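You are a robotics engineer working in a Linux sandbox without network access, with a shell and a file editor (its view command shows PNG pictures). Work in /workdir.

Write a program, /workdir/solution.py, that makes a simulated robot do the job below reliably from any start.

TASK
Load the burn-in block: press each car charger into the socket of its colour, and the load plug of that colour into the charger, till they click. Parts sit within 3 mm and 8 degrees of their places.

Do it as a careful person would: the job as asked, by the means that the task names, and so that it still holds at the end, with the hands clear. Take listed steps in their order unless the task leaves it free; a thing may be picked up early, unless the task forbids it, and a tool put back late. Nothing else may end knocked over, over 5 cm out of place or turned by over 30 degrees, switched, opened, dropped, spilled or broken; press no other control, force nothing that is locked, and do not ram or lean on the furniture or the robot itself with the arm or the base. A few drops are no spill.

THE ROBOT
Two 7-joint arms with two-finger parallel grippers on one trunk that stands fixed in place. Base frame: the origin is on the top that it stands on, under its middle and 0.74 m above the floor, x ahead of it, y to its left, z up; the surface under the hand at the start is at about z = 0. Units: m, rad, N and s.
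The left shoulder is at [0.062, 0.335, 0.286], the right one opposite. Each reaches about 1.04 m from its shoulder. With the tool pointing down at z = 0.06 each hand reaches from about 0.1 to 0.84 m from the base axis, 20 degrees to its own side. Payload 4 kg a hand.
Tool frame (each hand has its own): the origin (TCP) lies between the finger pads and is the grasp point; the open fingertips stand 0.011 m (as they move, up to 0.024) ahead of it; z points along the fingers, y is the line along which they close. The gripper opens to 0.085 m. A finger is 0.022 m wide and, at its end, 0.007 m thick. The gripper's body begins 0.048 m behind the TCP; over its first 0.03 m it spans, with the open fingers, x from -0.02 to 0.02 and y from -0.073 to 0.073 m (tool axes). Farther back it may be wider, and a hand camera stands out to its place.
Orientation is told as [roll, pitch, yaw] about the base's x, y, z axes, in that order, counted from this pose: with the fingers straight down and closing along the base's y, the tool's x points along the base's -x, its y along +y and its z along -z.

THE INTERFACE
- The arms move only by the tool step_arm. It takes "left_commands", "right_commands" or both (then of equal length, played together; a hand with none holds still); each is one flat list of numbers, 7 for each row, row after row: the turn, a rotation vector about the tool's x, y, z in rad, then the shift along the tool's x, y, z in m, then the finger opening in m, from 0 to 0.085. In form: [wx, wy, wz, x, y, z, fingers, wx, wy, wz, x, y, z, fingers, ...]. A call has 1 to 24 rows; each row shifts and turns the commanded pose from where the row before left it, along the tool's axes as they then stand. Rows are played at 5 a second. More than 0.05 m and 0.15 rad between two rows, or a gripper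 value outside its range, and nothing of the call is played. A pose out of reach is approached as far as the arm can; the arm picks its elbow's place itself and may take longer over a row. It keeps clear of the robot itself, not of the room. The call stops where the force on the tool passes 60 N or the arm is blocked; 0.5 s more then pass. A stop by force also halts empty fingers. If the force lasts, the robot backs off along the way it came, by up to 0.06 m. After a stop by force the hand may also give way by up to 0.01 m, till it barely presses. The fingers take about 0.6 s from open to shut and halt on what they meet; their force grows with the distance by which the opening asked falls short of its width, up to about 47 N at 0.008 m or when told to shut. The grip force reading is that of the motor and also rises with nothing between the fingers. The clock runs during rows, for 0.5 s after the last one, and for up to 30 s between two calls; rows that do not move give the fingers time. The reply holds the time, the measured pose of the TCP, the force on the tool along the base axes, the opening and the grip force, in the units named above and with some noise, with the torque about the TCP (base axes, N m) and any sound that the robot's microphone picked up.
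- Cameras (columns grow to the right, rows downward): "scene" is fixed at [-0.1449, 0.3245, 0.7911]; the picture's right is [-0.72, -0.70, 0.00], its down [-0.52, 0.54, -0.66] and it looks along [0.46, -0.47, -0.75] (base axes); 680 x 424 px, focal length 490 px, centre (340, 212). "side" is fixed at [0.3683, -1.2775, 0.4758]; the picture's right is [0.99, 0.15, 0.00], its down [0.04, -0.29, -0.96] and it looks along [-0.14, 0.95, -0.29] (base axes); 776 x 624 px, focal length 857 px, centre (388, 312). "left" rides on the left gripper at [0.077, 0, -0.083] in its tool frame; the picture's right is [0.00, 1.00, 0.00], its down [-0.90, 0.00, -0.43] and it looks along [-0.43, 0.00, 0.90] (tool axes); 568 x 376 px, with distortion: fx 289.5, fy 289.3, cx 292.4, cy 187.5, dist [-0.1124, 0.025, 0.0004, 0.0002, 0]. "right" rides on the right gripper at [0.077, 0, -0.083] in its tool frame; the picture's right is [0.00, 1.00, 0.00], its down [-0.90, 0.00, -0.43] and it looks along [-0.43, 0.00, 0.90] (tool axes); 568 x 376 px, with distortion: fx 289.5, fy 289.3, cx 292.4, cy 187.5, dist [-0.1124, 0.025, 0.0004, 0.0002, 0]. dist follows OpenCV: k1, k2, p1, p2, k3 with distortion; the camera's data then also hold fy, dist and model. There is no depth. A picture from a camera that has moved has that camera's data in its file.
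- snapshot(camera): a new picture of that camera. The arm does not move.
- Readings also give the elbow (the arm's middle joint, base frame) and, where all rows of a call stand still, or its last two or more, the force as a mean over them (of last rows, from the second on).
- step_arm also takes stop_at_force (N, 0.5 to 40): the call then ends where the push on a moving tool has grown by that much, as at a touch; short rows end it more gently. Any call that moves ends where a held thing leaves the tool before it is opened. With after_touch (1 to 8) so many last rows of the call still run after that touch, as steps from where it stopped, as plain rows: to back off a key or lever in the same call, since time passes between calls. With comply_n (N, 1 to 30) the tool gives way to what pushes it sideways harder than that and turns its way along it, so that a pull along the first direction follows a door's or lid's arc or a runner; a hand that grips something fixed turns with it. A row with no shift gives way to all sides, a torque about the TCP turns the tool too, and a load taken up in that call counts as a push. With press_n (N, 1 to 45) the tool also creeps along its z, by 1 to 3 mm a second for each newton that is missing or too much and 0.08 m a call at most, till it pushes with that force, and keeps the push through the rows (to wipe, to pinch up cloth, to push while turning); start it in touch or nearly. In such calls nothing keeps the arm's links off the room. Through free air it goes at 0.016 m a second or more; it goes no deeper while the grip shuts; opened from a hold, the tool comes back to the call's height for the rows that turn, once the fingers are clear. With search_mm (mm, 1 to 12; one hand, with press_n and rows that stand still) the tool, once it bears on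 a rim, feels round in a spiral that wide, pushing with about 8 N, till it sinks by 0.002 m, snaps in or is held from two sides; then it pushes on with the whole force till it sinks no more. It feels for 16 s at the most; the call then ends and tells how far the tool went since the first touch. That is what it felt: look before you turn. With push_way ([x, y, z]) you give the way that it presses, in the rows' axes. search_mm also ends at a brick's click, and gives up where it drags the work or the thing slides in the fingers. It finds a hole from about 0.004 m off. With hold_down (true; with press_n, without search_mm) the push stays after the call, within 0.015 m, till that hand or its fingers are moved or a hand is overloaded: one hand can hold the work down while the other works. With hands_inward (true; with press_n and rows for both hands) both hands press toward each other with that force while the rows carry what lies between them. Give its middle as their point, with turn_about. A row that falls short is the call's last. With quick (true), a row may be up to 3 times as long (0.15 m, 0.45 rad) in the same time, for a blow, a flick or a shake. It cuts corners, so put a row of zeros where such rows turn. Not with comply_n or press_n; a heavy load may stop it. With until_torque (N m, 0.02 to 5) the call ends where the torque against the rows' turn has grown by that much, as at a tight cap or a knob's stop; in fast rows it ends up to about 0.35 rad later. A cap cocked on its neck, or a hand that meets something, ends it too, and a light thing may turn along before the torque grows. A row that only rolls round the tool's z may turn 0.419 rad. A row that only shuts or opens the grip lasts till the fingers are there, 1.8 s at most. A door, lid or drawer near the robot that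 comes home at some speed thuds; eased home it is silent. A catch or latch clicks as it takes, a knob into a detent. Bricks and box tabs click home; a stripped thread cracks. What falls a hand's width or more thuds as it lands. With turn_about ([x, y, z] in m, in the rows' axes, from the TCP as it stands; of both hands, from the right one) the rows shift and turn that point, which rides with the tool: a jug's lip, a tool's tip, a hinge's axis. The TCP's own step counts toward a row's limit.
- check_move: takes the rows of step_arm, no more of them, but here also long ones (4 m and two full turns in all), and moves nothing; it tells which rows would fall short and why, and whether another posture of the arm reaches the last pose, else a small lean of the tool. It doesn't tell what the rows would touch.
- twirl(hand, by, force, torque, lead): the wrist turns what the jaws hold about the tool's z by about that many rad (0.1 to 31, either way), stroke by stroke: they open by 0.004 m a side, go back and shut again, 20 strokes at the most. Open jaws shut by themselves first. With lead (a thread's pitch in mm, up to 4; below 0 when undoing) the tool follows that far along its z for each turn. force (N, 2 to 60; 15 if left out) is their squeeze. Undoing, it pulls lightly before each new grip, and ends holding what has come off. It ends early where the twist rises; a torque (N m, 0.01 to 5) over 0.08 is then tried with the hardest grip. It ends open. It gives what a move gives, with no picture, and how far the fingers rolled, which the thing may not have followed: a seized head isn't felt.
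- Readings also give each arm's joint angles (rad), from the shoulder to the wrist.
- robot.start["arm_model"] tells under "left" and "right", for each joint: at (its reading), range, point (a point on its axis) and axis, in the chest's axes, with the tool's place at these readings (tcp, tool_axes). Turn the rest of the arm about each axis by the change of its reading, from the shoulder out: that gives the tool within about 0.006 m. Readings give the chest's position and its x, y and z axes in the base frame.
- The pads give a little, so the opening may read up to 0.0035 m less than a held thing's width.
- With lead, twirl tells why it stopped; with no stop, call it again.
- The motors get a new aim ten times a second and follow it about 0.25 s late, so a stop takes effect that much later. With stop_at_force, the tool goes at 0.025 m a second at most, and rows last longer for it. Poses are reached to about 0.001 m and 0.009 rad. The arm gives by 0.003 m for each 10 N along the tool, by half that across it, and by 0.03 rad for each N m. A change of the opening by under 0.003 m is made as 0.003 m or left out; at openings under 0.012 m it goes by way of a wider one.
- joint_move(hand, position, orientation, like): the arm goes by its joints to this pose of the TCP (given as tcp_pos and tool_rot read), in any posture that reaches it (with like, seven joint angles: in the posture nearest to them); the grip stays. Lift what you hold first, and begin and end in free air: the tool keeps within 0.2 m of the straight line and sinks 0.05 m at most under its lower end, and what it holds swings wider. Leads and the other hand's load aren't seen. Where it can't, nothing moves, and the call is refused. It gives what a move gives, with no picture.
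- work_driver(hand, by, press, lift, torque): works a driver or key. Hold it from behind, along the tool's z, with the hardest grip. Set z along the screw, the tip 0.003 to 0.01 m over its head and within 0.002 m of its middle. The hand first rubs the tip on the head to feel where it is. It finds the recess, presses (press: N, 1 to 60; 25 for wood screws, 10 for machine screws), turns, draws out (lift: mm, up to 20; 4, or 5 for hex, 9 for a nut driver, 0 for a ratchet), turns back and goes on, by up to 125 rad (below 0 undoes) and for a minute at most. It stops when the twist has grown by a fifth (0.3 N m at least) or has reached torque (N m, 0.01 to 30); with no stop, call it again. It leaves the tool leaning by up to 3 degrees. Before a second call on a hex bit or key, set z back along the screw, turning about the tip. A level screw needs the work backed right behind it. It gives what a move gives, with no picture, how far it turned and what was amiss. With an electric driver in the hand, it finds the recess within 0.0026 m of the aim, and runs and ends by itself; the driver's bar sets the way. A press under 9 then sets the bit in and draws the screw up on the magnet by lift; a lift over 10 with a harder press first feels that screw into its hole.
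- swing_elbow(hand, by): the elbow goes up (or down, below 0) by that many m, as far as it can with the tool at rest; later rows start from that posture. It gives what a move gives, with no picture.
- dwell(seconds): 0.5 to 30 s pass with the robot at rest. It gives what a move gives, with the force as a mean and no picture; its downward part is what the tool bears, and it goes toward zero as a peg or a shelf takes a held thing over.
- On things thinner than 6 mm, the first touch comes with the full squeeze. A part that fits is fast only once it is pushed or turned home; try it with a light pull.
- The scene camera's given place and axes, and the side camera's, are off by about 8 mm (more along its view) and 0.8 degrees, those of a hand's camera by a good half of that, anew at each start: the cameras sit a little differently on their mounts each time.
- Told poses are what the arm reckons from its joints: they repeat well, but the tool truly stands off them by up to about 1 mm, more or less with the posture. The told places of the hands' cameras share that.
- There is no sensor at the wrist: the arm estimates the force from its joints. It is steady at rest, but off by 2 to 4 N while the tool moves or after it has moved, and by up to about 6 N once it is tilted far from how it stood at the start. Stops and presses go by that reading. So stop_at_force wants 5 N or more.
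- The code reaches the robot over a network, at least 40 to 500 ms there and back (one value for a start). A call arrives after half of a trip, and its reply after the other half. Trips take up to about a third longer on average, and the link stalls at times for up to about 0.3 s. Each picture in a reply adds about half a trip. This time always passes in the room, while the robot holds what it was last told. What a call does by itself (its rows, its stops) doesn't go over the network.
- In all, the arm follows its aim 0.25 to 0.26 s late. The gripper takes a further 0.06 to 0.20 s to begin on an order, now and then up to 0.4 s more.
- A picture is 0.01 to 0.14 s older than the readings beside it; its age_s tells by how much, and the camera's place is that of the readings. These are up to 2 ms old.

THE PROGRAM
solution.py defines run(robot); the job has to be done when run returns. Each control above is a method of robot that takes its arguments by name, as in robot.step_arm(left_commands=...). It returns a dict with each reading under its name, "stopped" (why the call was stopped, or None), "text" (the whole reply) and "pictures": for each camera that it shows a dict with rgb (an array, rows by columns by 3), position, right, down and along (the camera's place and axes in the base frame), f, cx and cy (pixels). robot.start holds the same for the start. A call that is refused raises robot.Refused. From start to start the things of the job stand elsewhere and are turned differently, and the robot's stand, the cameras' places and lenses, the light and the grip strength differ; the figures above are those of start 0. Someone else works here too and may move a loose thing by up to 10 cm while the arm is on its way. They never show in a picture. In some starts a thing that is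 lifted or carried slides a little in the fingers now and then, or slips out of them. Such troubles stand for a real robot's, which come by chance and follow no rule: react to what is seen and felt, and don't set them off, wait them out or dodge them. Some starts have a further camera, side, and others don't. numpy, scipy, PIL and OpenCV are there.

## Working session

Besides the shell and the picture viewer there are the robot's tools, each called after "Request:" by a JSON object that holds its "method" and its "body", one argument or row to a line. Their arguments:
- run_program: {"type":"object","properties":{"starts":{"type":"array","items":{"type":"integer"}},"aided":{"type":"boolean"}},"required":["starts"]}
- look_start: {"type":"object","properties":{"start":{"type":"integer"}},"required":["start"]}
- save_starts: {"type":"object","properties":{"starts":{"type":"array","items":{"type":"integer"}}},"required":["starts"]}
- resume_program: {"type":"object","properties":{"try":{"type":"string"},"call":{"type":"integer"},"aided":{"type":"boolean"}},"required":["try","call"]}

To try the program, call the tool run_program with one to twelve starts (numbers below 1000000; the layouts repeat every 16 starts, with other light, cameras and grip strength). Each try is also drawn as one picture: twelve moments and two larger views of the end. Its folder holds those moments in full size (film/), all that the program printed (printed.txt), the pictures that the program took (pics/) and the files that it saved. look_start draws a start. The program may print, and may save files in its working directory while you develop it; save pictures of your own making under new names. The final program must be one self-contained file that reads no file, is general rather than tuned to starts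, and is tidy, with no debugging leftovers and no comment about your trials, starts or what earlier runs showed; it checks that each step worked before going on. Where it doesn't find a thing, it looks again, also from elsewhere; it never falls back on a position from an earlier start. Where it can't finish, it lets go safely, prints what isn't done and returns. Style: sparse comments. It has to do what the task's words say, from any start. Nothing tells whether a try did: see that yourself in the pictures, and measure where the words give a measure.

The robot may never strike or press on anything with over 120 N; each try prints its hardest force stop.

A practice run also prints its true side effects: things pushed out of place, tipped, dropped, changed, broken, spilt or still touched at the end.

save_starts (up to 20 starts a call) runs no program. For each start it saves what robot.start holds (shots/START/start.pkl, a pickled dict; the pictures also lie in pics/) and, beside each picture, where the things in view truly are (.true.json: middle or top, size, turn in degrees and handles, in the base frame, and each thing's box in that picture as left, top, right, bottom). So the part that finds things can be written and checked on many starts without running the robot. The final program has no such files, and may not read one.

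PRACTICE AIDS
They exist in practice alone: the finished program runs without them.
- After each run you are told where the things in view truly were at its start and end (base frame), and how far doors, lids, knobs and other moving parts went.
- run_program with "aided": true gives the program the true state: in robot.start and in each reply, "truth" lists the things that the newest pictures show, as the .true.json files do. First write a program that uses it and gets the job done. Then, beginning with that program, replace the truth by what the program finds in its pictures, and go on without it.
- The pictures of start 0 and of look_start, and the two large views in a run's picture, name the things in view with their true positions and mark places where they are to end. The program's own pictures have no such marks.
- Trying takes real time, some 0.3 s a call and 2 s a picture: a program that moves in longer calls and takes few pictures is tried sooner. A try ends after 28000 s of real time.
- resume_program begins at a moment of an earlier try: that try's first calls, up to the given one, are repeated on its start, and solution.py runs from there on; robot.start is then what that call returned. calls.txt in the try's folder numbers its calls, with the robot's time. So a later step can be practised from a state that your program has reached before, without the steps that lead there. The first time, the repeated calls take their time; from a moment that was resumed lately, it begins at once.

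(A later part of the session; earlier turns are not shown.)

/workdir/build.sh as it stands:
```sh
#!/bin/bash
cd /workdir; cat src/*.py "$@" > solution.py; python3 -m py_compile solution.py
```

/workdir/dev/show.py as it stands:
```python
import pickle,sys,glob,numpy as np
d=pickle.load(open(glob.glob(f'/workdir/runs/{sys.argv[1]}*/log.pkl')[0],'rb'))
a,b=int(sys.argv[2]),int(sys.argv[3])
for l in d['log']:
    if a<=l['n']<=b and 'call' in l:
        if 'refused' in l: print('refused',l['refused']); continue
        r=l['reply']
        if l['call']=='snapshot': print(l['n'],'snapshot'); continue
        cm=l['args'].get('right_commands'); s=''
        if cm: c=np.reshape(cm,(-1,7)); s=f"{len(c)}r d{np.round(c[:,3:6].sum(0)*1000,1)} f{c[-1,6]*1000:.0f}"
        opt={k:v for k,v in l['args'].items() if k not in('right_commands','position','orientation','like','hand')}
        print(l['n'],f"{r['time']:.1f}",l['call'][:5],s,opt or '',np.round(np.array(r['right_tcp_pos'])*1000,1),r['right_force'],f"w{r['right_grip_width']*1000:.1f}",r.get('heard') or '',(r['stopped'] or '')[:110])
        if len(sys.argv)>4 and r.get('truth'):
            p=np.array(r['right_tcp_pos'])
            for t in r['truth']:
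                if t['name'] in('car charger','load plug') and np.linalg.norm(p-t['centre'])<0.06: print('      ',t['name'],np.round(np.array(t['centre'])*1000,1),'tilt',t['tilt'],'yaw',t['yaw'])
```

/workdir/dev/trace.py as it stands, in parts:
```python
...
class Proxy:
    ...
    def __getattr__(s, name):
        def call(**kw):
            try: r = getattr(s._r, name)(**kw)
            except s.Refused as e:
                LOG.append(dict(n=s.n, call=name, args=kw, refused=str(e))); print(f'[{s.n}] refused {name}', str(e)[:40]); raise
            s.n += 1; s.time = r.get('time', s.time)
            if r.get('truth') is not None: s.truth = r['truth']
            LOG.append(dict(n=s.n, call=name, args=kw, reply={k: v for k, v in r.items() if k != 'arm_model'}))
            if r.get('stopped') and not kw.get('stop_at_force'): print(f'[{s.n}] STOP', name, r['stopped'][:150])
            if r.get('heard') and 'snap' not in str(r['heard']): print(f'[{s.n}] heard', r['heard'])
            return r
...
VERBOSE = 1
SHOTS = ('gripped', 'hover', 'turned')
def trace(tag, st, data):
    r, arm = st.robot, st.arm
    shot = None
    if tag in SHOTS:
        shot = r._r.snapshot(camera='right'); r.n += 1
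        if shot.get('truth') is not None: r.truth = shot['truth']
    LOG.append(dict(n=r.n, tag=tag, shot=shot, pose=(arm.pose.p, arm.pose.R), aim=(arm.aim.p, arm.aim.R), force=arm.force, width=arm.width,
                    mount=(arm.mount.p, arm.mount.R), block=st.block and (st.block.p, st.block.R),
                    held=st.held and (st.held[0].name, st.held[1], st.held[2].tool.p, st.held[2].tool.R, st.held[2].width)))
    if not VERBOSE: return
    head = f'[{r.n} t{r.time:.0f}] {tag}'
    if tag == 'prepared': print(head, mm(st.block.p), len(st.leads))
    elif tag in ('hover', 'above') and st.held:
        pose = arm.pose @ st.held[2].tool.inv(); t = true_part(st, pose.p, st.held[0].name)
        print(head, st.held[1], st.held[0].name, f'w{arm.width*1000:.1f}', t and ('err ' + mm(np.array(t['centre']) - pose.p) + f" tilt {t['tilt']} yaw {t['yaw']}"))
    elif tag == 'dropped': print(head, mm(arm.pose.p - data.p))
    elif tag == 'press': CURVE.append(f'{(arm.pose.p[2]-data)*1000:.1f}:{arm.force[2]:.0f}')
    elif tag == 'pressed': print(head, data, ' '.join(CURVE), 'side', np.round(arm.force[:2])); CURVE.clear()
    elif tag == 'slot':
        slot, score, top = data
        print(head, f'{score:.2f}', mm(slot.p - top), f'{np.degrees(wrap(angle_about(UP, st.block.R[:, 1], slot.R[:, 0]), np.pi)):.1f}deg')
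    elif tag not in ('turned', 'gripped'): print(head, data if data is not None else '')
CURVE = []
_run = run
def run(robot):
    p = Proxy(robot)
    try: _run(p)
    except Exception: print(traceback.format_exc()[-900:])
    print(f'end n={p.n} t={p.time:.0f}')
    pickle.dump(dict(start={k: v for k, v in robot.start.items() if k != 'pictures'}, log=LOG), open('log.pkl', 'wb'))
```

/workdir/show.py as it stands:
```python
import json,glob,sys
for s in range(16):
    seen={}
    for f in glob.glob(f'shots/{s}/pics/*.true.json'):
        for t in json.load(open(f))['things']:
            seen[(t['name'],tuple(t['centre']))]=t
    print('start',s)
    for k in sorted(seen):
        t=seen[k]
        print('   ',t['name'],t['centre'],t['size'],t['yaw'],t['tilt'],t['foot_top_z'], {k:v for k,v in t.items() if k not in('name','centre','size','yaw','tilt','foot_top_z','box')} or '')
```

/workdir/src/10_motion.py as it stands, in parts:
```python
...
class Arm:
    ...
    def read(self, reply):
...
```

View /workdir/pics/a.png

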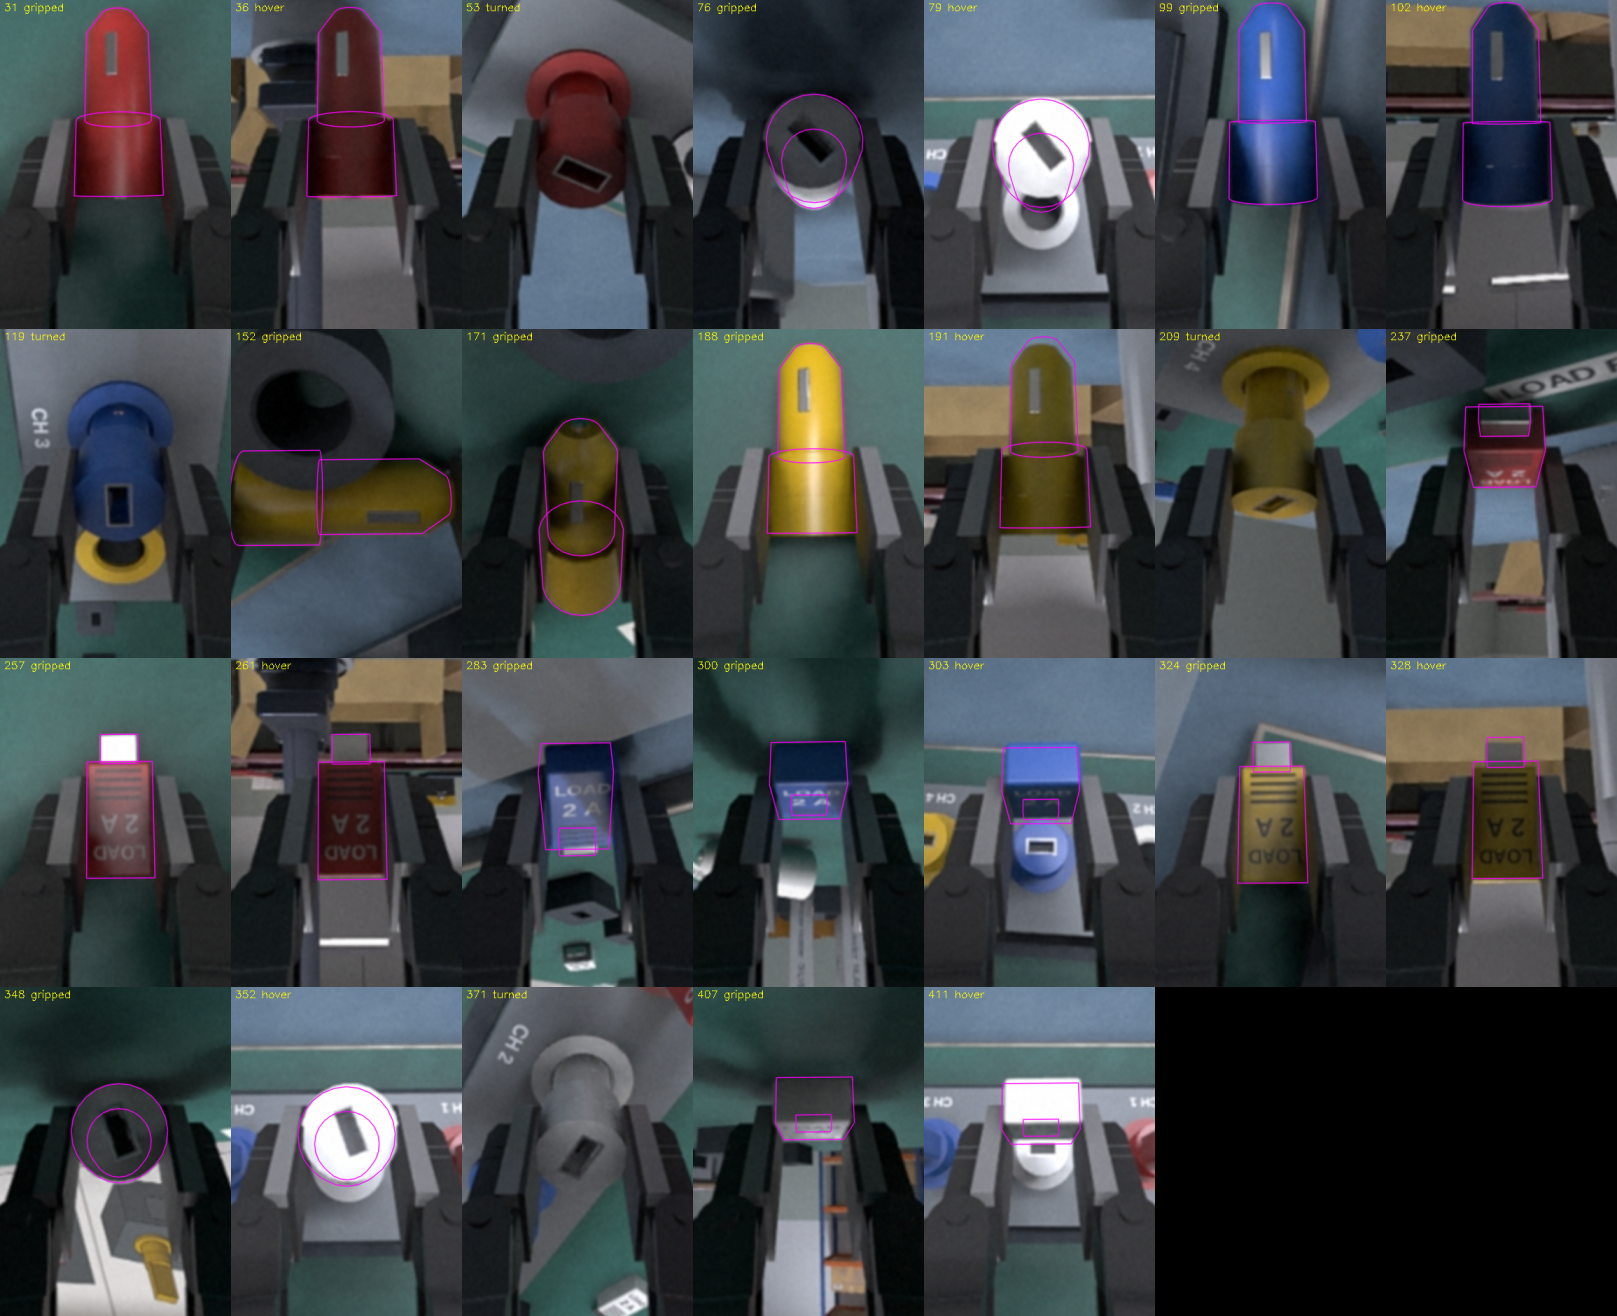

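```bash
cd /workdir && ls runs/016_start0 && python3 - <<'EOF'
p='dev/trace.py'; s=open(p).read()
s=s.replace("    if not VERBOSE: return\n","")
s=s.replace("def trace(tag, st, data):\n","def say(*a): LINES.append(' '.join(map(str, a)))\nLINES = []\ndef trace(tag, st, data):\n")
a=s.index("    head = f"); b=s.index("CURVE = []")
s=s[:a]+s[a:b].replace("print(","say(")+s[b:]
s=s.replace("print(f'[{s.n}] refused","say(f'[{s.n}] refused")
s=s.replace("    try: _run(p)\n","    global print\n    _print = print\n    def print(*a): _print(f'[{p.n}]', *a); say('**', *a)\n    try: _run(p)\n")
s=s.replace("    print(f'end n={p.n} t={p.time:.0f}')\n","    print(f'end t={p.time:.0f}')\n    open('trace.txt', 'w').write('\\n'.join(LINES) + '\\n')\n")
open(p,'w').write(s)
EOF
cat dev/trace.py | tail -22; ./build.sh dev/trace.py && echo ok
```

```text
calls.txt
film
film.png
log.pkl
pics
printed.txt
solution.py
    elif tag in ('hover', 'above') and st.held:
        pose = arm.pose @ st.held[2].tool.inv(); t = true_part(st, pose.p, st.held[0].name)
        say(head, st.held[1], st.held[0].name, f'w{arm.width*1000:.1f}', t and ('err ' + mm(np.array(t['centre']) - pose.p) + f" tilt {t['tilt']} yaw {t['yaw']}"))
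    elif tag == 'dropped': say(head, mm(arm.pose.p - data.p))
    elif tag == 'press': CURVE.append(f'{(arm.pose.p[2]-data)*1000:.1f}:{arm.force[2]:.0f}')
    elif tag == 'pressed': say(head, data, ' '.join(CURVE), 'side', np.round(arm.force[:2])); CURVE.clear()
    elif tag == 'slot':
        slot, score, top = data
        say(head, f'{score:.2f}', mm(slot.p - top), f'{np.degrees(wrap(angle_about(UP, st.block.R[:, 1], slot.R[:, 0]), np.pi)):.1f}deg')
    elif tag not in ('turned', 'gripped'): say(head, data if data is not None else '')
CURVE = []
_run = run
def run(robot):
    p = Proxy(robot)
    global print
    _print = print
    def print(*a): _print(f'[{p.n}]', *a); say('**', *a)
    try: _run(p)
    except Exception: print(traceback.format_exc()[-900:])
    print(f'end t={p.time:.0f}')
    open('trace.txt', 'w').write('\n'.join(LINES) + '\n')
    pickle.dump(dict(start={k: v for k, v in robot.start.items() if k != 'pictures'}, log=LOG), open('log.pkl', 'wb'))
ok
```

Request:
{"method": "run_program", "body": {
  "starts": [1,2,3,4],
  "aided": true
}}

```text
start 1: the program ran to its end; ended at 685 s after 304 calls; force stops 0; side effects: burn white is still touched; picture: runs/017_start1/film.png
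truly, at the start (base frame, m): car charger middle [0.41, -0.339, 0.024], turned -3.0 degrees; load plug middle [0.219, -0.51, 0.018], turned -39.0 degrees; car charger middle [0.23, -0.071, 0.024], turned -116.0 degrees; load plug middle [0.354, -0.28, 0.018], turned -9.0 degrees; car charger middle [0.172, 0.02, 0.012], turned -126.0 degrees; load plug middle [0.439, -0.472, 0.018], turned 97.0 degrees; car charger middle [0.308, 0.045, 0.024], turned -164.0 degrees; load plug middle [0.184, -0.436, 0.011], turned -74.0 degrees; orange-sealed box middle [0.422, 0.233, 0.067], turned -90.0 degrees; blue-sealed box middle [0.364, 0.235, 0.067], turned -90.0 degrees; burn-in leaflet middle [0.642, -0.225, 0.133], turned -89.0 degrees; burn-in block middle [0.285, -0.23, 0.038], turned -90.0 degrees; red-sealed box middle [0.306, 0.233, 0.067], turned -90.0 degrees; burn-in pallet middle [0.36, -0.23, 0.019], turned -90.0 degrees; ribbed foam stand middle [0.335, 0.235, 0.017], turned -90.0 degrees; green-sealed box middle [0.248, 0.235, 0.067], turned -90.0 degrees
truly, at the end (base frame, m): car charger middle [0.285, -0.14, 0.055], turned -89.0 degrees; load plug middle [0.285, -0.139, 0.098], turned -89.0 degrees; car charger middle [0.19, -0.186, 0.09], turned 86.0 degrees; load plug middle [0.354, -0.28, 0.018], turned -9.0 degrees; car charger middle [0.05, -0.029, 0.012], turned 161.0 degrees; load plug middle [0.439, -0.472, 0.018], turned 97.0 degrees; car charger middle [0.285, -0.32, 0.055], turned 92.0 degrees; load plug middle [0.285, -0.319, 0.098], turned -88.0 degrees; burn-in block middle [0.285, -0.23, 0.038], turned -90.0 degrees; burn-in pallet middle [0.36, -0.23, 0.019], turned -90.0 degrees; export carton left bottom flap middle [0.25, 0.665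, 0.008], turned to 0.0 degrees (shut 90.0, open 0.0); export carton front bottom flap middle [0.246, 0.635, 0.002], turned to 0.0 degrees (shut 90.0, open 0.0); export carton left wall middle [0.36, 0.665, 0.008], turned to 2.0 degrees (shut 90.0, open 0.0); export carton back bottom flap middle [0.246, 0.485, 0.011], turned to 0.0 degrees (shut 90.0, open 0.0); red tape gun middle [0.368, 0.867, 0.029], turned 5.0 degrees; export carton back wall middle [0.36, 0.485, 0.011], turned to 178.0 degrees (shut 90.0, open 0.0)
truly, parts that move: export carton back bottom flap turns from 90 (shut) to 0 (open) degrees: 0 at the start, 0 to 0 on the way, 0 at the end; export carton back wall turns from 90 (shut) to 0 (open) degrees: 178 at the start, 178 to 178 on the way, 178 at the end; export carton left bottom flap turns from 90 (shut) to 0 (open) degrees: 0 at the start, 0 to 0 on the way, 0 at the end; export carton front bottom flap turns from 90 (shut) to 0 (open) degrees: 0 at the start, 0 to 0 on the way, 0 at the end; export carton left wall turns from 90 (shut) to 0 (open) degrees: 2 at the start, 2 to 2 on the way, 2 at the end
[34] [34] STOP step_arm stopped in row 5 (right hand): the held thing left the tool; the commanded pose is now the measured one
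[34] red charger: it slipped in the fingers
[78] white charger: it is not in its socket
[91] [91] STOP step_arm stopped in row 5 (right hand): the held thing left the tool; the commanded pose is now the measured one
[91] blue charger: it slipped in the fingers
[258] white charger: there is no clear way for the arm
[261] blue charger: there is no way to grip it
[303] white charger: there is no clear way for the arm
[303] hifted(HOVER * UP), way[2])
    ~~~~~~~~~~~~~~~^^^^^^^^^^^^^^^^^^^^^^^^^^^^^^^^^^^^^^^^^^^^^^^^^^
  File "solution.py", line 382, in travel
    raise Setback("there is no clear way for the arm")
<run_path>.Setback: there is no clear way for the arm

During handling of the above exception, another exception occurred:

Traceback (most recent call last):
  File "solution.py", line 1462, in run
    try: _run(p)
         ~~~~^^^
  File "solution.py", line 1402, in run
    station.recover()
    ~~~~~~~~~~~~~~~^^
  File "solution.py", line 1385, in recover
    self.lay_down()
    ~~~~~~~~~~~~~^^
  File "solution.py", line 1237, in lay_down
    self.arm.travel(tool.shifted(HOVER * UP), joints)
    ~~~~~~~~~~~~~~~^^^^^^^^^^^^^^^^^^^^^^^^^^^^^^^^^^
  File "solution.py", line 382, in travel
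    raise Setback("there is no clear way for the arm")
<run_path>.Setback: there is no clear way for the arm

[303] end t=685

start 2: the program ran to its end; ended at 869 s after 508 calls; force stops 0; side effects: none; picture: runs/017_start2/film.png
truly, at the start (base frame, m): car charger middle [0.413, 0.013, 0.024], turned -13.0 degrees; load plug middle [0.239, -0.451, 0.014], turned -17.0 degrees; car charger middle [0.119, -0.176, 0.012], turned -160.0 degrees; load plug middle [0.415, -0.102, 0.018], turned 102.0 degrees; car charger middle [0.189, -0.189, 0.019], turned -173.0 degrees; load plug middle [0.379, -0.426, 0.018], turned 178.0 degrees; car charger middle [0.325, 0.164, 0.024], turned -78.0 degrees; load plug middle [0.21, -0.388, 0.018], turned -60.0 degrees; burn-in leaflet middle [0.635, -0.13, 0.133], turned -90.0 degrees; burn-in pallet middle [0.36, -0.13, 0.019], turned -90.0 degrees; burn-in block middle [0.285, -0.13, 0.038], turned -90.0 degrees; orange-sealed box middle [0.422, 0.333, 0.067], turned -90.0 degrees; blue-sealed box middle [0.364, 0.335, 0.067], turned -90.0 degrees; red-sealed box middle [0.306, 0.333, 0.067], turned -90.0 degrees; ribbed foam stand middle [0.335, 0.335, 0.017], turned -90.0 degrees; green-sealed box middle [0.248, 0.335, 0.067], turned -90.0 degrees
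truly, at the end (base frame, m): car charger middle [0.285, -0.04, 0.055], turned 89.0 degrees; load plug middle [0.285, -0.039, 0.098], turned -92.0 degrees; car charger middle [0.285, -0.1, 0.055], turned 92.0 degrees; load plug middle [0.285, -0.099, 0.098], turned -88.0 degrees; car charger middle [0.285, -0.16, 0.055], turned 92.0 degrees; load plug middle [0.285, -0.159, 0.098], turned -88.0 degrees; car charger middle [0.285, -0.22, 0.055], turned -90.0 degrees; load plug middle [0.285, -0.219, 0.098], turned -91.0 degrees; burn-in block middle [0.285, -0.13, 0.038], turned -90.0 degrees; burn-in pallet middle [0.36, -0.13, 0.019], turned -90.0 degrees; burn-in leaflet middle [0.635, -0.13, 0.133], turned -90.0 degrees; scrap tray middle [0.38, -0.33, -0.168], turned -90.0 degrees; rework pallet middle [0.35, -0.12, -0.185], turned -90.0 degrees; red tape gun middle [0.368, 0.967, 0.029], turned 5.0 degrees
truly, parts that move: export carton right top flap turns from 90 (shut) to 0 (open) degrees: -0 at the start, -0 to -0 on the way, -0 at the end; export carton back top flap turns from 90 (shut) to 0 (open) degrees: 0 at the start, 0 to 0 on the way, 0 at the end; export carton left bottom flap turns from 90 (shut) to 0 (open) degrees: 0 at the start, 0 to 0 on the way, 0 at the end; export carton back bottom flap turns from 90 (shut) to 0 (open) degrees: 0 at the start, 0 to 0 on the way, 0 at the end
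[208] [208] STOP step_arm stopped in row 5 (right hand): the held thing left the tool; the commanded pose is now the measured one
[208] yellow charger: it slipped in the fingers
[388] yellow charger: it did not enter its socket
[506] end t=869

start 3: the program ran to its end; ended at 1088 s after 519 calls; force stops 0; side effects: none; picture: runs/017_start3/film.png
truly, at the start (base frame, m): car charger middle [0.331, -0.183, 0.024], turned -120.0 degrees; load plug middle [0.144, -0.464, 0.015], turned -32.0 degrees; car charger middle [0.167, -0.025, 0.024], turned -105.0 degrees; load plug middle [0.303, -0.351, 0.018], turned -21.0 degrees; car charger middle [0.048, -0.128, 0.012], turned 157.0 degrees; load plug middle [0.261, -0.507, 0.018], turned -43.0 degrees; car charger middle [0.354, 0.003, 0.024], turned -66.0 degrees; load plug middle [0.12, -0.226, 0.006], turned 144.0 degrees; burn-in leaflet middle [0.596, -0.211, 0.133], turned -89.0 degrees; orange-sealed box middle [0.372, 0.233, 0.067], turned -90.0 degrees; blue-sealed box middle [0.314, 0.235, 0.067], turned -90.0 degrees; red-sealed box middle [0.256, 0.233, 0.067], turned -90.0 degrees
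truly, at the end (base frame, m): car charger middle [0.235, -0.14, 0.055], turned 90.0 degrees; load plug middle [0.234, -0.14, 0.098], turned -89.0 degrees; car charger middle [0.235, -0.2, 0.055], turned -88.0 degrees; load plug middle [0.235, -0.2, 0.098], turned -88.0 degrees; car charger middle [0.235, -0.26, 0.055], turned 90.0 degrees; load plug middle [0.235, -0.26, 0.098], turned -89.0 degrees; car charger middle [0.235, -0.32, 0.055], turned -89.0 degrees; load plug middle [0.235, -0.32, 0.098], turned -89.0 degrees; burn-in block middle [0.235, -0.23, 0.038], turned -90.0 degrees; burn-in pallet middle [0.31, -0.23, 0.019], turned -90.0 degrees; burn-in leaflet middle [0.596, -0.211, 0.133], turned -89.0 degrees; red-sealed box middle [0.256, 0.233, 0.067], turned -90.0 degrees; blue-sealed box middle [0.314, 0.235, 0.067], turned -90.0 degrees; green-sealed box middle [0.198, 0.235, 0.067], turned -90.0 degrees; export carton back wall middle [0.31, 0.485, 0.011], turned to 178.0 degrees (shut 90.0, open 0.0); orange-sealed box middle [0.372, 0.233, 0.067], turned -90.0 degrees
truly, parts that move: export carton back wall turns from 90 (shut) to 0 (open) degrees: 178 at the start, 178 to 178 on the way, 178 at the end; export carton right wall turns from 90 (shut) to 0 (open) degrees: 2 at the start, 2 to 2 on the way, 2 at the end; export carton right top flap turns from 90 (shut) to 0 (open) degrees: -0 at the start, -0 to -0 on the way, -0 at the end; export carton back top flap turns from 90 (shut) to 0 (open) degrees: 0 at the start, 0 to 0 on the way, 0 at the end; export carton left wall turns from 90 (shut) to 0 (open) degrees: 2 at the start, 2 to 2 on the way, 2 at the end; export carton back bottom flap turns from 90 (shut) to 0 (open) degrees: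 0 at the start, 0 to 0 on the way, 0 at the end; export carton right bottom flap turns from 90 (shut) to 0 (open) degrees: -0 at the start, -0 to -0 on the way, -0 at the end; export carton left bottom flap turns from 90 (shut) to 0 (open) degrees: 0 at the start, 0 to 0 on the way, 0 at the end
[222] [222] STOP joint_move stopped (right hand): the held thing left the tool; the commanded pose is now the measured one
[222] yellow charger: stopped (right hand): the held thing left the tool; the commanded pose is now the measured one
[284] red plug: it was not found
[440] [440] STOP joint_move stopped (right hand): the held thing left the tool; the commanded pose is now the measured one
[440] red plug: stopped (right hand): the held thing left the tool; the commanded pose is now the measured one
[514] end t=1088

start 4: the program ran to its end; ended at 760 s after 398 calls; force stops 0; side effects: none; picture: runs/017_start4/film.png
truly, at the start (base frame, m): car charger middle [0.398, -0.088, 0.024], turned -38.0 degrees; load plug middle [0.251, -0.377, 0.018], turned -13.0 degrees; car charger middle [0.163, -0.091, 0.024], turned 152.0 degrees; load plug middle [0.384, -0.218, 0.018], turned 63.0 degrees; car charger middle [0.104, 0.083, 0.012], turned 139.0 degrees; load plug middle [0.37, -0.423, 0.018], turned -11.0 degrees; car charger middle [0.359, 0.081, 0.024], turned 111.0 degrees; load plug middle [0.123, -0.113, 0.006], turned -10.0 degrees; burn-in leaflet middle [0.588, -0.153, 0.133], turned -89.0 degrees; orange-sealed box middle [0.372, 0.283, 0.067], turned -90.0 degrees; blue-sealed box middle [0.314, 0.285, 0.067], turned -90.0 degrees; burn-in pallet middle [0.31, -0.18, 0.019], turned -90.0 degrees; red-sealed box middle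 [0.256, 0.283, 0.067], turned -90.0 degrees; burn-in block middle [0.235, -0.18, 0.038], turned -90.0 degrees; ribbed foam stand middle [0.285, 0.285, 0.017], turned -90.0 degrees; green-sealed box middle [0.198, 0.285, 0.067], turned -90.0 degrees
truly, at the end (base frame, m): car charger middle [0.235, -0.09, 0.055], turned -90.0 degrees; load plug middle [0.235, -0.09, 0.098], turned -89.0 degrees; car charger middle [0.235, -0.15, 0.055], turned 90.0 degrees; load plug middle [0.235, -0.15, 0.098], turned -89.0 degrees; car charger middle [0.235, -0.21, 0.055], turned -91.0 degrees; load plug middle [0.235, -0.21, 0.098], turned -91.0 degrees; car charger middle [0.235, -0.27, 0.056], turned 89.0 degrees; load plug middle [0.235, -0.27, 0.099], turned -91.0 degrees; burn-in block middle [0.235, -0.18, 0.038], turned -90.0 degrees; burn-in pallet middle [0.31, -0.18, 0.019], turned -90.0 degrees; export carton left bottom flap middle [0.2, 0.715, 0.008], turned to 0.0 degrees (shut 90.0, open 0.0); export carton left wall middle [0.31, 0.715, 0.008], turned to 2.0 degrees (shut 90.0, open 0.0); export carton back bottom flap middle [0.196, 0.535, 0.011], turned to 0.0 degrees (shut 90.0, open 0.0); burn-in leaflet middle [0.588, -0.153, 0.133], turned -89.0 degrees; export carton back wall middle [0.31, 0.535, 0.011], turned to 178.0 degrees (shut 90.0, open 0.0); red tape gun middle [0.318, 0.917, 0.029], turned 5.0 degrees
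truly, parts that move: export carton back top flap turns from 90 (shut) to 0 (open) degrees: 0 at the start, 0 to 0 on the way, 0 at the end; export carton right top flap turns from 90 (shut) to 0 (open) degrees: -0 at the start, -0 to -0 on the way, -0 at the end; export carton back wall turns from 90 (shut) to 0 (open) degrees: 178 at the start, 178 to 178 on the way, 178 at the end; export carton right wall turns from 90 (shut) to 0 (open) degrees: 2 at the start, 2 to 2 on the way, 2 at the end; export carton left bottom flap turns from 90 (shut) to 0 (open) degrees: 0 at the start, 0 to 0 on the way, 0 at the end; export carton left wall turns from 90 (shut) to 0 (open) degrees: 2 at the start, 2 to 2 on the way, 2 at the end; export carton back bottom flap turns from 90 (shut) to 0 (open) degrees: 0 at the start, 0 to 0 on the way, 0 at the end
[394] end t=760
```

```bash
cd /workdir; for s in 1 2 3 4; do echo "== $s"; grep -v "slot 0.[89]\|above" runs/017_start$s/trace.txt | cut -c1-150; done
```

```text
== 1
[23 t73] prepared (285.3,-228.6,0.2) 23
** [34] STOP step_arm stopped in row 5 (right hand): the held thing left the tool; the commanded pose is now the measured one
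** red charger: it slipped in the fingers
[68 t176] hover white charger w25.7 err (-24.1,-0.2,3.0) tilt 39 yaw 10.0
[70 t181] dropped (-0.6,0.3,-2.1)
[76 t191] slot 0.45 (-0.2,2.8,104.2) -6.6deg
[78 t196] slot 0.44 (-5.0,-1.3,73.4) 69.4deg
** white charger: it is not in its socket
** [91] STOP step_arm stopped in row 5 (right hand): the held thing left the tool; the commanded pose is now the measured one
** blue charger: it slipped in the fingers
[123 t305] hover yellow charger w26.0 err (-0.4,0.0,-1.2) tilt 1 yaw 17.0
[127 t312] dropped (0.1,-0.5,0.1)
[149 t349] pressed True 15.3:8 14.3:16 12.9:22 8.7:18 6.0:19 2.5:18 -1.1:18 side [-1. -4.]
[196 t454] hover yellow plug w20.1 err (-0.8,0.4,2.2) tilt 0 yaw -88.0
[204 t468] pressed True 9.3:-2 6.6:-0 5.0:5 4.6:14 4.2:19 3.8:28 -3.0:18 side [ 0. -2.]
[218] refused joint_move it found no way there; nothing moved
[221 t510] hover red charger w25.7 err (-0.8,0.1,2.0) tilt 0 yaw -5.0
[225 t517] dropped (0.3,-0.4,-1.2)
[248 t556] pressed True 16.7:7 15.3:12 14.9:17 14.2:23 9.2:19 5.6:17 3.3:17 -0.1:16 side [ 1. -6.]
** white charger: there is no clear way for the arm
** blue charger: there is no way to grip it
[277 t630] hover red plug w20.1 err (-0.5,-0.8,0.3) tilt 0 yaw -89.0
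[284 t642] pressed True 9.3:-1 7.5:1 6.6:8 6.3:16 6.2:21 -0.2:14 side [-1. -3.]
** white charger: there is no clear way for the arm
** hifted(HOVER * UP), way[2])
    ~~~~~~~~~~~~~~~^^^^^^^^^^^^^^^^^^^^^^^^^^^^^^^^^^^^^^^^^^^^^^^^^^
  File "solution.py", line 382, in travel
    raise Setback("there is no clear way for the arm")
<run_path>.Setback: there is no clear way for the arm


Traceback (most recent call last):
  File "solution.py", line 1462, in run
    try: _run(p)
         ~~~~^^^
  File "solution.py", line 1402, in run
    station.recover()
    ~~~~~~~~~~~~~~~^^
  File "solution.py", line 1385, in recover
    self.lay_down()
    ~~~~~~~~~~~~~^^
  File "solution.py", line 1237, in lay_down
    self.arm.travel(tool.shifted(HOVER * UP), joints)
    ~~~~~~~~~~~~~~~^^^^^^^^^^^^^^^^^^^^^^^^^^^^^^^^^^
  File "solution.py", line 382, in travel
    raise Setback("there is no clear way for the arm")
<run_path>.Setback: there is no clear way for the arm

** end t=685
== 2
[21 t61] prepared (284.5,-128.9,0.7) 19
[35 t90] hover red charger w25.7 err (-0.1,-0.7,-0.8) tilt 0 yaw 11.0
[37 t94] dropped (0.8,-0.8,2.7)
[65 t130] pressed True 21.7:5 19.3:7 18.7:13 18.6:20 17.7:26 16.5:29 15.7:34 13.2:35 11.5:38 9.2:39 0.4:24 -2.6:26 -4.5:31 side [-4. -6.]
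[101 t198] hover white charger w25.7 err (-0.5,-0.3,1.2) tilt 0 yaw 31.0
[103 t202] dropped (0.9,-0.3,-0.1)
[128 t232] pressed True 18.3:5 16.6:10 15.7:15 15.3:21 14.2:29 10.2:26 8.0:26 4.3:24 1.2:24 -0.5:30 side [-5. -7.]
[162] refused joint_move it found no way there; nothing moved
[165 t306] hover blue charger w26.1 err (-0.9,0.4,-1.0) tilt 1 yaw 3.0
[169 t312] dropped (1.0,-0.7,-0.4)
[191 t341] pressed True 18.0:8 16.7:13 14.3:16 11.1:17 7.9:16 5.2:16 2.6:16 side [-0. -1.]
** [208] STOP step_arm stopped in row 5 (right hand): the held thing left the tool; the commanded pose is now the measured one
** yellow charger: it slipped in the fingers
[242] refused joint_move it found no way there; nothing moved
[245 t438] hover red plug w20.1 err (-0.6,0.0,0.9) tilt 0 yaw -92.0
[253 t447] pressed True 9.4:1 7.1:1 5.8:4 4.6:8 3.3:12 2.3:15 -1.8:16 side [2. 1.]
[289 t507] hover white plug w20.1 err (0.3,-0.8,-0.2) tilt 0 yaw -88.0
[297 t516] pressed True 10.0:-1 7.6:2 6.3:8 5.2:11 3.1:15 0.7:16 -0.7:21 side [ 2. -1.]
[336 t584] hover blue plug w20.1 err (-0.4,0.1,-0.0) tilt 0 yaw -88.0
[343 t593] pressed True 9.1:0 7.8:5 7.5:10 5.2:14 3.4:17 -0.5:17 side [2. 2.]
[384 t665] hover yellow charger w25.7 err (-3.5,-0.4,-1.3) tilt 8 yaw -10.0
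[388 t670] dropped (-0.2,0.4,19.3)
** yellow charger: it did not enter its socket
[425 t742] hover yellow charger w26.1 err (-0.6,-0.2,-1.3) tilt 1 yaw -29.0
[429 t747] dropped (0.4,-0.1,0.1)
[453 t776] pressed True 16.1:8 15.0:14 12.7:16 9.5:14 6.4:16 3.5:15 0.3:15 side [-1.  2.]
[494 t855] hover yellow plug w20.1 err (-0.5,-0.1,2.0) tilt 0 yaw -91.0
[503 t865] pressed True 9.7:1 6.7:0 5.2:5 3.8:10 2.8:14 1.1:19 0.9:24 -2.6:24 side [3. 1.]
** end t=869
== 3
[24 t73] prepared (235.7,-230.0,-0.3) 25
[36 t102] hover red charger w25.6 err (-0.8,0.3,-0.9) tilt 2 yaw 11.0
[38 t106] dropped (0.6,-0.0,1.1)
[60 t140] pressed True 15.4:10 14.3:14 13.1:20 8.7:15 5.3:16 2.8:15 -1.0:14 side [-3.  0.]
[100 t214] hover white charger w25.6 err (-0.1,-0.1,2.9) tilt 1 yaw -11.0
[102 t218] dropped (-0.3,0.6,-0.0)
[125 t257] pressed True 17.9:5 15.6:8 14.7:14 13.8:22 9.5:19 6.3:20 3.6:19 0.2:17 side [-2. -1.]
[171 t352] hover blue charger w25.9 err (0.4,0.1,1.4) tilt 1 yaw 147.0
[175 t359] dropped (-1.2,0.1,1.5)
[199 t404] pressed True 21.4:6 18.4:8 17.7:16 17.2:22 15.9:30 9.6:19 6.4:18 3.1:19 1.6:25 side [-2.  1.]
** [222] STOP joint_move stopped (right hand): the held thing left the tool; the commanded pose is now the measured one
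** yellow charger: stopped (right hand): the held thing left the tool; the commanded pose is now the measured one
[246] refused joint_move it found no way there; nothing moved
[246] refused joint_move it found no way there; nothing moved
** red plug: it was not found
[314 t675] hover white plug w20.0 err (-1.9,-0.5,-0.3) tilt 0 yaw -88.0
[320 t684] pressed True 9.1:2 8.6:8 6.5:10 4.8:15 0.6:14 side [-0. -0.]
[335] refused joint_move it found no way there; nothing moved
[338 t722] hover blue plug w20.0 err (-0.6,-0.5,2.2) tilt 0 yaw -89.0
[347 t736] pressed True 10.3:2 6.8:1 5.2:6 3.2:10 2.5:16 -1.3:13 side [-2.  1.]
[397 t868] hover yellow charger w25.6 err (0.0,-0.2,-2.4) tilt 1 yaw -145.0
[399 t873] dropped (0.2,0.1,2.0)
[421 t907] pressed True 13.7:8 12.8:14 10.2:15 7.3:15 3.9:16 1.3:18 -1.8:17 side [-2.  3.]
[439] refused joint_move it found no way there; nothing moved
** [440] STOP joint_move stopped (right hand): the held thing left the tool; the commanded pose is now the measured one
** red plug: stopped (right hand): the held thing left the tool; the commanded pose is now the measured one
[477 t1020] hover yellow plug w20.0 err (-1.8,-0.1,-1.1) tilt 0 yaw -89.0
[484 t1031] pressed True 10.6:5 9.2:9 7.1:12 5.9:17 3.7:18 1.5:22 side [3. 3.]
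[500] refused joint_move it found no way there; nothing moved
[503 t1071] hover red plug w20.0 err (-2.1,-0.2,2.7) tilt 1 yaw -89.0
[511 t1083] pressed True 9.4:-0 6.9:2 5.6:7 3.4:12 2.1:15 -1.3:12 side [0. 2.]
** end t=1088
== 4
[23 t69] prepared (234.8,-180.4,0.5) 26
[41 t113] hover red charger w26.0 err (0.6,-1.0,-1.5) tilt 1 yaw -12.0
[43 t117] dropped (0.5,0.5,0.0)
[65 t151] pressed True 16.7:6 15.4:11 14.0:15 10.0:15 7.8:16 4.2:16 1.2:16 side [-2.  0.]
[101] refused joint_move it found no way there; nothing moved
[104 t232] hover white charger w25.6 err (-0.1,-0.5,0.7) tilt 0 yaw 15.0
[108 t238] dropped (0.4,0.6,-0.2)
[131 t276] pressed True 16.8:6 16.0:11 15.1:18 14.2:23 9.3:17 5.8:17 3.2:18 0.1:17 side [-3. -2.]
[155 t328] hover blue charger w26.0 err (-0.6,0.1,0.7) tilt 0 yaw -124.0
[157 t332] dropped (0.5,0.5,0.3)
[180 t364] pressed True 17.3:6 16.4:12 15.6:17 14.5:24 9.3:20 6.6:19 3.6:21 0.9:21 side [-1. -2.]
[226 t448] hover yellow charger w25.6 err (-0.1,-0.2,-0.5) tilt 0 yaw 13.0
[228 t453] dropped (0.6,0.7,-0.2)
[250 t486] pressed True 17.2:6 16.1:13 14.6:21 10.5:16 7.3:14 3.6:16 1.2:16 side [ 0. -1.]
[286] refused joint_move it found no way there; nothing moved
[289 t558] hover red plug w20.0 err (-0.1,-0.4,0.4) tilt 0 yaw -89.0
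[297 t570] pressed True 9.7:-1 7.7:3 7.0:7 5.8:12 3.9:15 1.9:15 -0.8:19 side [ 4. -1.]
[313 t603] hover white plug w20.0 err (0.3,-0.1,0.5) tilt 0 yaw -89.0
[320 t613] pressed True 9.5:-2 7.9:2 7.5:9 4.8:10 3.8:15 0.0:13 side [2. 0.]
[334] refused joint_move it found no way there; nothing moved
[337 t649] hover blue plug w20.0 err (0.0,-0.2,0.2) tilt 0 yaw -91.0
[343 t659] pressed True 9.2:-1 7.4:4 7.0:10 3.6:10 0.4:10 side [3. 0.]
[382] refused joint_move it found no way there; nothing moved
[385 t746] hover yellow plug w20.0 err (-0.0,-0.5,1.1) tilt 0 yaw -91.0
[391 t755] pressed True 9.3:-1 7.0:1 6.5:8 3.7:10 -0.6:8 side [3. 1.]
** end t=760
```

```bash
cd /workdir && python3 dev/show.py 017_start1 30 36 t; echo; python3 dev/show.py 017_start1 60 70 t; echo;  python3 dev/show.py 017_start1 87 93 t; echo;  python3 dev/show.py 017_start2 204 210 t; echo; python3 dev/show.py 017_start2 377 384 t; echo; python3 dev/show.py 017_start3 217 224 t; echo; python3 dev/show.py 017_start3 435 442 t
```

```text
30 91.6 step_ 3r d[-24.8   0.   31.4] f42 {'stop_at_force': 25} [ 397.7 -362.8   70.7] [0.9, -2.7, -1.8] w42.5  
       car charger [ 410. -339.   24.] tilt 85 yaw -3.0
31 93.7 step_ 6r d[-19.3  -0.   23. ] f42 {'stop_at_force': 10} [ 397.8 -363.    41.1] [-1.0, -2.6, -1.7] w42.5  
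       car charger [ 410. -339.   24.] tilt 85 yaw -3.0
32 95.6 step_ 3r d[0. 0. 0.] f0  [ 397.7 -363.1   41.2] [-1.1, -2.6, -1.5] w25.7  
       car charger [ 410. -339.   24.] tilt 85 yaw -4.0
34 98.0 step_ 5r d[ 45.    0.  -53.6] f0  [ 397.3 -363.4  103.7] [1.8, -1.4, -1.3] w0.0  stopped in row 5 (right hand): the held thing left the tool; the commanded pose is now the measured one
35 99.7 step_ 3r d[0. 0. 0.] f12  [ 397.4 -363.5  103.7] [1.8, -1.4, -1.3] w12.1  
36 101.9 step_ 3r d[0. 0. 0.] f85  [ 397.4 -363.5  103.6] [1.7, -1.5, -1.3] w85.3  

60 156.2 step_ 3r d[-20.2   0.1  34.5] f42 {'stop_at_force': 25} [436.  -77.7  71.6] [0.7, 0.0, -0.9] w42.5  
       car charger [409. -78.  24.] tilt 85 yaw -129.0
61 158.3 step_ 6r d[-15.5  -0.   25.7] f42 {'stop_at_force': 10} [435.1 -77.2  41. ] [0.0, -0.9, -1.5] w42.5  
       car charger [409. -78.  24.] tilt 85 yaw -129.0
62 159.8 step_ 2r d[-0.2  0.  -0.7] f42  [436.5 -76.9  42.2] [0.1, -0.6, -1.3] w42.5  
       car charger [409. -78.  24.] tilt 85 yaw -129.0
63 161.1 step_ 2r d[ 0.3 -0.2  0.7] f42  [436.3 -76.9  42.1] [-0.1, -1.1, -0.8] w42.5  
       car charger [409. -78.  24.] tilt 85 yaw -129.0
64 163.1 step_ 3r d[0. 0. 0.] f0  [436.3 -77.   42. ] [0.2, -0.9, -0.2] w25.7  
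       car charger [410. -77.  24.] tilt 85 yaw -127.0
66 165.6 step_ 5r d[ 36.1   0.  -60. ] f0  [436.  -77.6 111.4] [0.0, 0.3, -1.1] w25.7  
       car charger [414. -78.  71.] tilt 46 yaw -170.0
67 175.7 joint   [ 300.6 -198.8  170. ] [-1.2, 0.9, -1.2] w25.7  
       car charger [ 261. -199.  145.] tilt 39 yaw 10.0
69 177.8 step_ 3r d[24.3  0.  17.6] f0  [ 300.6 -199.   139.7] [1.2, 0.9, -1.8] w25.7  
       car charger [ 262. -199.  114.] tilt 39 yaw 10.0
70 180.6 step_ 9r d[34.   0.  24.7] f0 {'stop_at_force': 12} [ 300.1 -198.3   98.1] [-2.2, 0.0, -1.1] w25.7  
       car charger [ 256. -198.   78.] tilt 55 yaw 13.0

87 216.2 step_ 2r d[ 0.3  0.3 -0.6] f42  [157.8  33.8  27.9] [-0.4, -0.7, 0.6] w41.8  
       car charger [172.  20.  12.] tilt 85 yaw -126.0
88 217.6 step_ 2r d[0.1 0.2 0.6] f42  [157.7  34.5  27. ] [-0.9, -0.3, 0.2] w41.8  
       car charger [172.  20.  12.] tilt 85 yaw -126.0
89 219.5 step_ 3r d[0. 0. 0.] f0  [157.8  34.5  27.2] [-0.9, -0.2, 0.4] w26.0  
       car charger [173.  20.  12.] tilt 85 yaw -127.0
91 222.2 step_ 5r d[  6.1   0.  -69.7] f0  [157.7  34.4  96.9] [0.9, 0.0, -2.0] w0.0  stopped in row 5 (right hand): the held thing left the tool; the commanded pose is now the measured one
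92 223.9 step_ 3r d[0. 0. 0.] f12  [157.8  34.3  96.8] [0.9, 0.0, -1.9] w12.1  
93 226.1 step_ 3r d[0. 0. 0.] f85  [157.7  34.3  96.8] [0.9, 0.0, -2.0] w85.3  

204 365.2 step_ 6r d[-2.6 -0.  29.9] f37 {'stop_at_force': 10} [305.7 168.7  43.4] [-0.2, 1.1, 0.1] w37.6  
       car charger [325. 164.  24.] tilt 85 yaw -78.0
205 366.2 step_ 2r d[ 0.1 -0.1 -0.5] f37  [305.6 168.7  44.1] [0.0, 1.3, 0.0] w37.6  
       car charger [325. 164.  24.] tilt 85 yaw -78.0
206 367.8 step_ 3r d[0. 0. 0.] f0  [305.7 168.7  44.1] [-0.1, 2.2, -0.1] w26.1  
       car charger [325. 164.  24.] tilt 85 yaw -80.0
208 369.2 step_ 5r d[  6.1   0.  -69.7] f0  [305.9 168.6 103.7] [0.5, 1.3, 1.1] w0.0  stopped in row 5 (right hand): the held thing left the tool; the commanded pose is now the measured one
209 370.5 step_ 3r d[0. 0. 0.] f12  [305.8 168.4 103.6] [-0.3, 1.5, 0.8] w11.9  
210 372.4 step_ 3r d[0. 0. 0.] f85  [305.8 168.4 103.6] [-0.2, 1.4, 0.7] w84.8  

377 653.5 step_ 6r d[-15.5  -0.   25.7] f42 {'stop_at_force': 10} [383.9  21.9  41.5] [-0.7, 2.3, 0.3] w41.6  
       car charger [410.  21.  24.] tilt 85 yaw -66.0
378 654.8 step_ 3r d[0. 0. 0.] f0  [383.9  21.9  41.6] [-0.4, 2.7, 0.1] w26.1  
       car charger [411.  22.  24.] tilt 85 yaw -61.0
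380 656.4 step_ 5r d[ 36.1   0.  -60. ] f0  [383.3  21.8 112.3] [-0.2, 2.7, -0.2] w26.1  
       car charger [410.  21.  95.] tilt 85 yaw -61.0
381 660.1 joint   [ 389.2 -216.   128.6] [0.7, 1.1, -0.6] w25.7  
       car charger [ 400. -235.  102.] tilt 56 yaw 11.0
382 663.7 joint   [ 299.5 -218.2  219.9] [-0.3, 1.4, -0.5] w25.7  
       car charger [ 282. -219.  191.] tilt 8 yaw -10.0
383 664.8 joint   [ 299.2 -218.5  169.6] [0.6, 1.7, 0.8] w25.7  
       car charger [ 281. -219.  141.] tilt 8 yaw -10.0

217 438.3 step_ 3r d[-19.5   0.2  34.9] f42 {'stop_at_force': 25} [329.2   5.1  75.8] [-1.1, 0.8, 1.4] w42.5  
       car charger [355.   3.  24.] tilt 85 yaw -66.0
218 440.3 step_ 6r d[-15.5  -0.   25.7] f42 {'stop_at_force': 10} [329.2   5.1  45.3] [-0.3, 1.5, -0.5] w42.5  
       car charger [355.   3.  24.] tilt 85 yaw -66.0
219 442.1 step_ 3r d[0. 0. 0.] f0  [329.1   5.   45.6] [-0.5, 1.1, 0.3] w25.6  
       car charger [355.   3.  24.] tilt 85 yaw -68.0
221 444.5 step_ 5r d[ 36.1   0.  -60. ] f0  [329.8   5.2 116.3] [-3.5, 2.0, 1.1] w25.6  
       car charger [355.   3.  95.] tilt 85 yaw -67.0
222 447.8 joint   [ 386.4 -145.1  113.4] [-2.9, 2.7, 0.2] w0.0  stopped (right hand): the held thing left the tool; the commanded pose is now the measured one
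223 449.4 step_ 3r d[0. 0. 0.] f12  [ 386.5 -143.6  113.3] [-2.5, 2.2, -0.9] w12.1  
224 455.7 joint   [ 315.8 -450.   199.7] [-0.1, 2.2, 0.5] w12.1  

435 932.9 step_ 3r d[21.5 -0.7 33.8] f36 {'stop_at_force': 25} [ 390.6 -288.4   68.4] [-0.6, 3.3, 0.3] w36.4  
       load plug [ 395. -280.   18.] tilt 90 yaw -31.0
436 934.9 step_ 6r d[17.6 -0.  24.3] f36 {'stop_at_force': 10} [ 391.1 -288.1   39.3] [-1.1, 3.7, 1.7] w36.4  
       load plug [ 395. -280.   18.] tilt 90 yaw -31.0
437 936.7 step_ 3r d[0. 0. 0.] f0  [ 391.  -288.1   39.4] [-0.8, 3.7, 1.9] w20.0  
       load plug [ 395. -280.   18.] tilt 90 yaw -31.0
439 938.9 step_ 5r d[-41.1   0.  -56.6] f0  [ 390.6 -288.3  109.5] [-1.5, 1.1, -0.1] w20.0  
       load plug [ 395. -280.   88.] tilt 90 yaw -31.0
refused it found no way there; nothing moved
440 941.8 joint   [ 392.6 -231.4  123.4] [-0.3, 2.9, 0.5] w0.0  stopped (right hand): the held thing left the tool; the commanded pose is now the measured one
441 943.4 step_ 3r d[0. 0. 0.] f12  [ 392.3 -231.3  123. ] [-0.2, 3.2, 0.0] w12.1  
442 945.5 step_ 3r d[0. 0. 0.] f85  [ 392.3 -231.3  123. ] [-0.1, 3.1, 0.0] w85.1  
```

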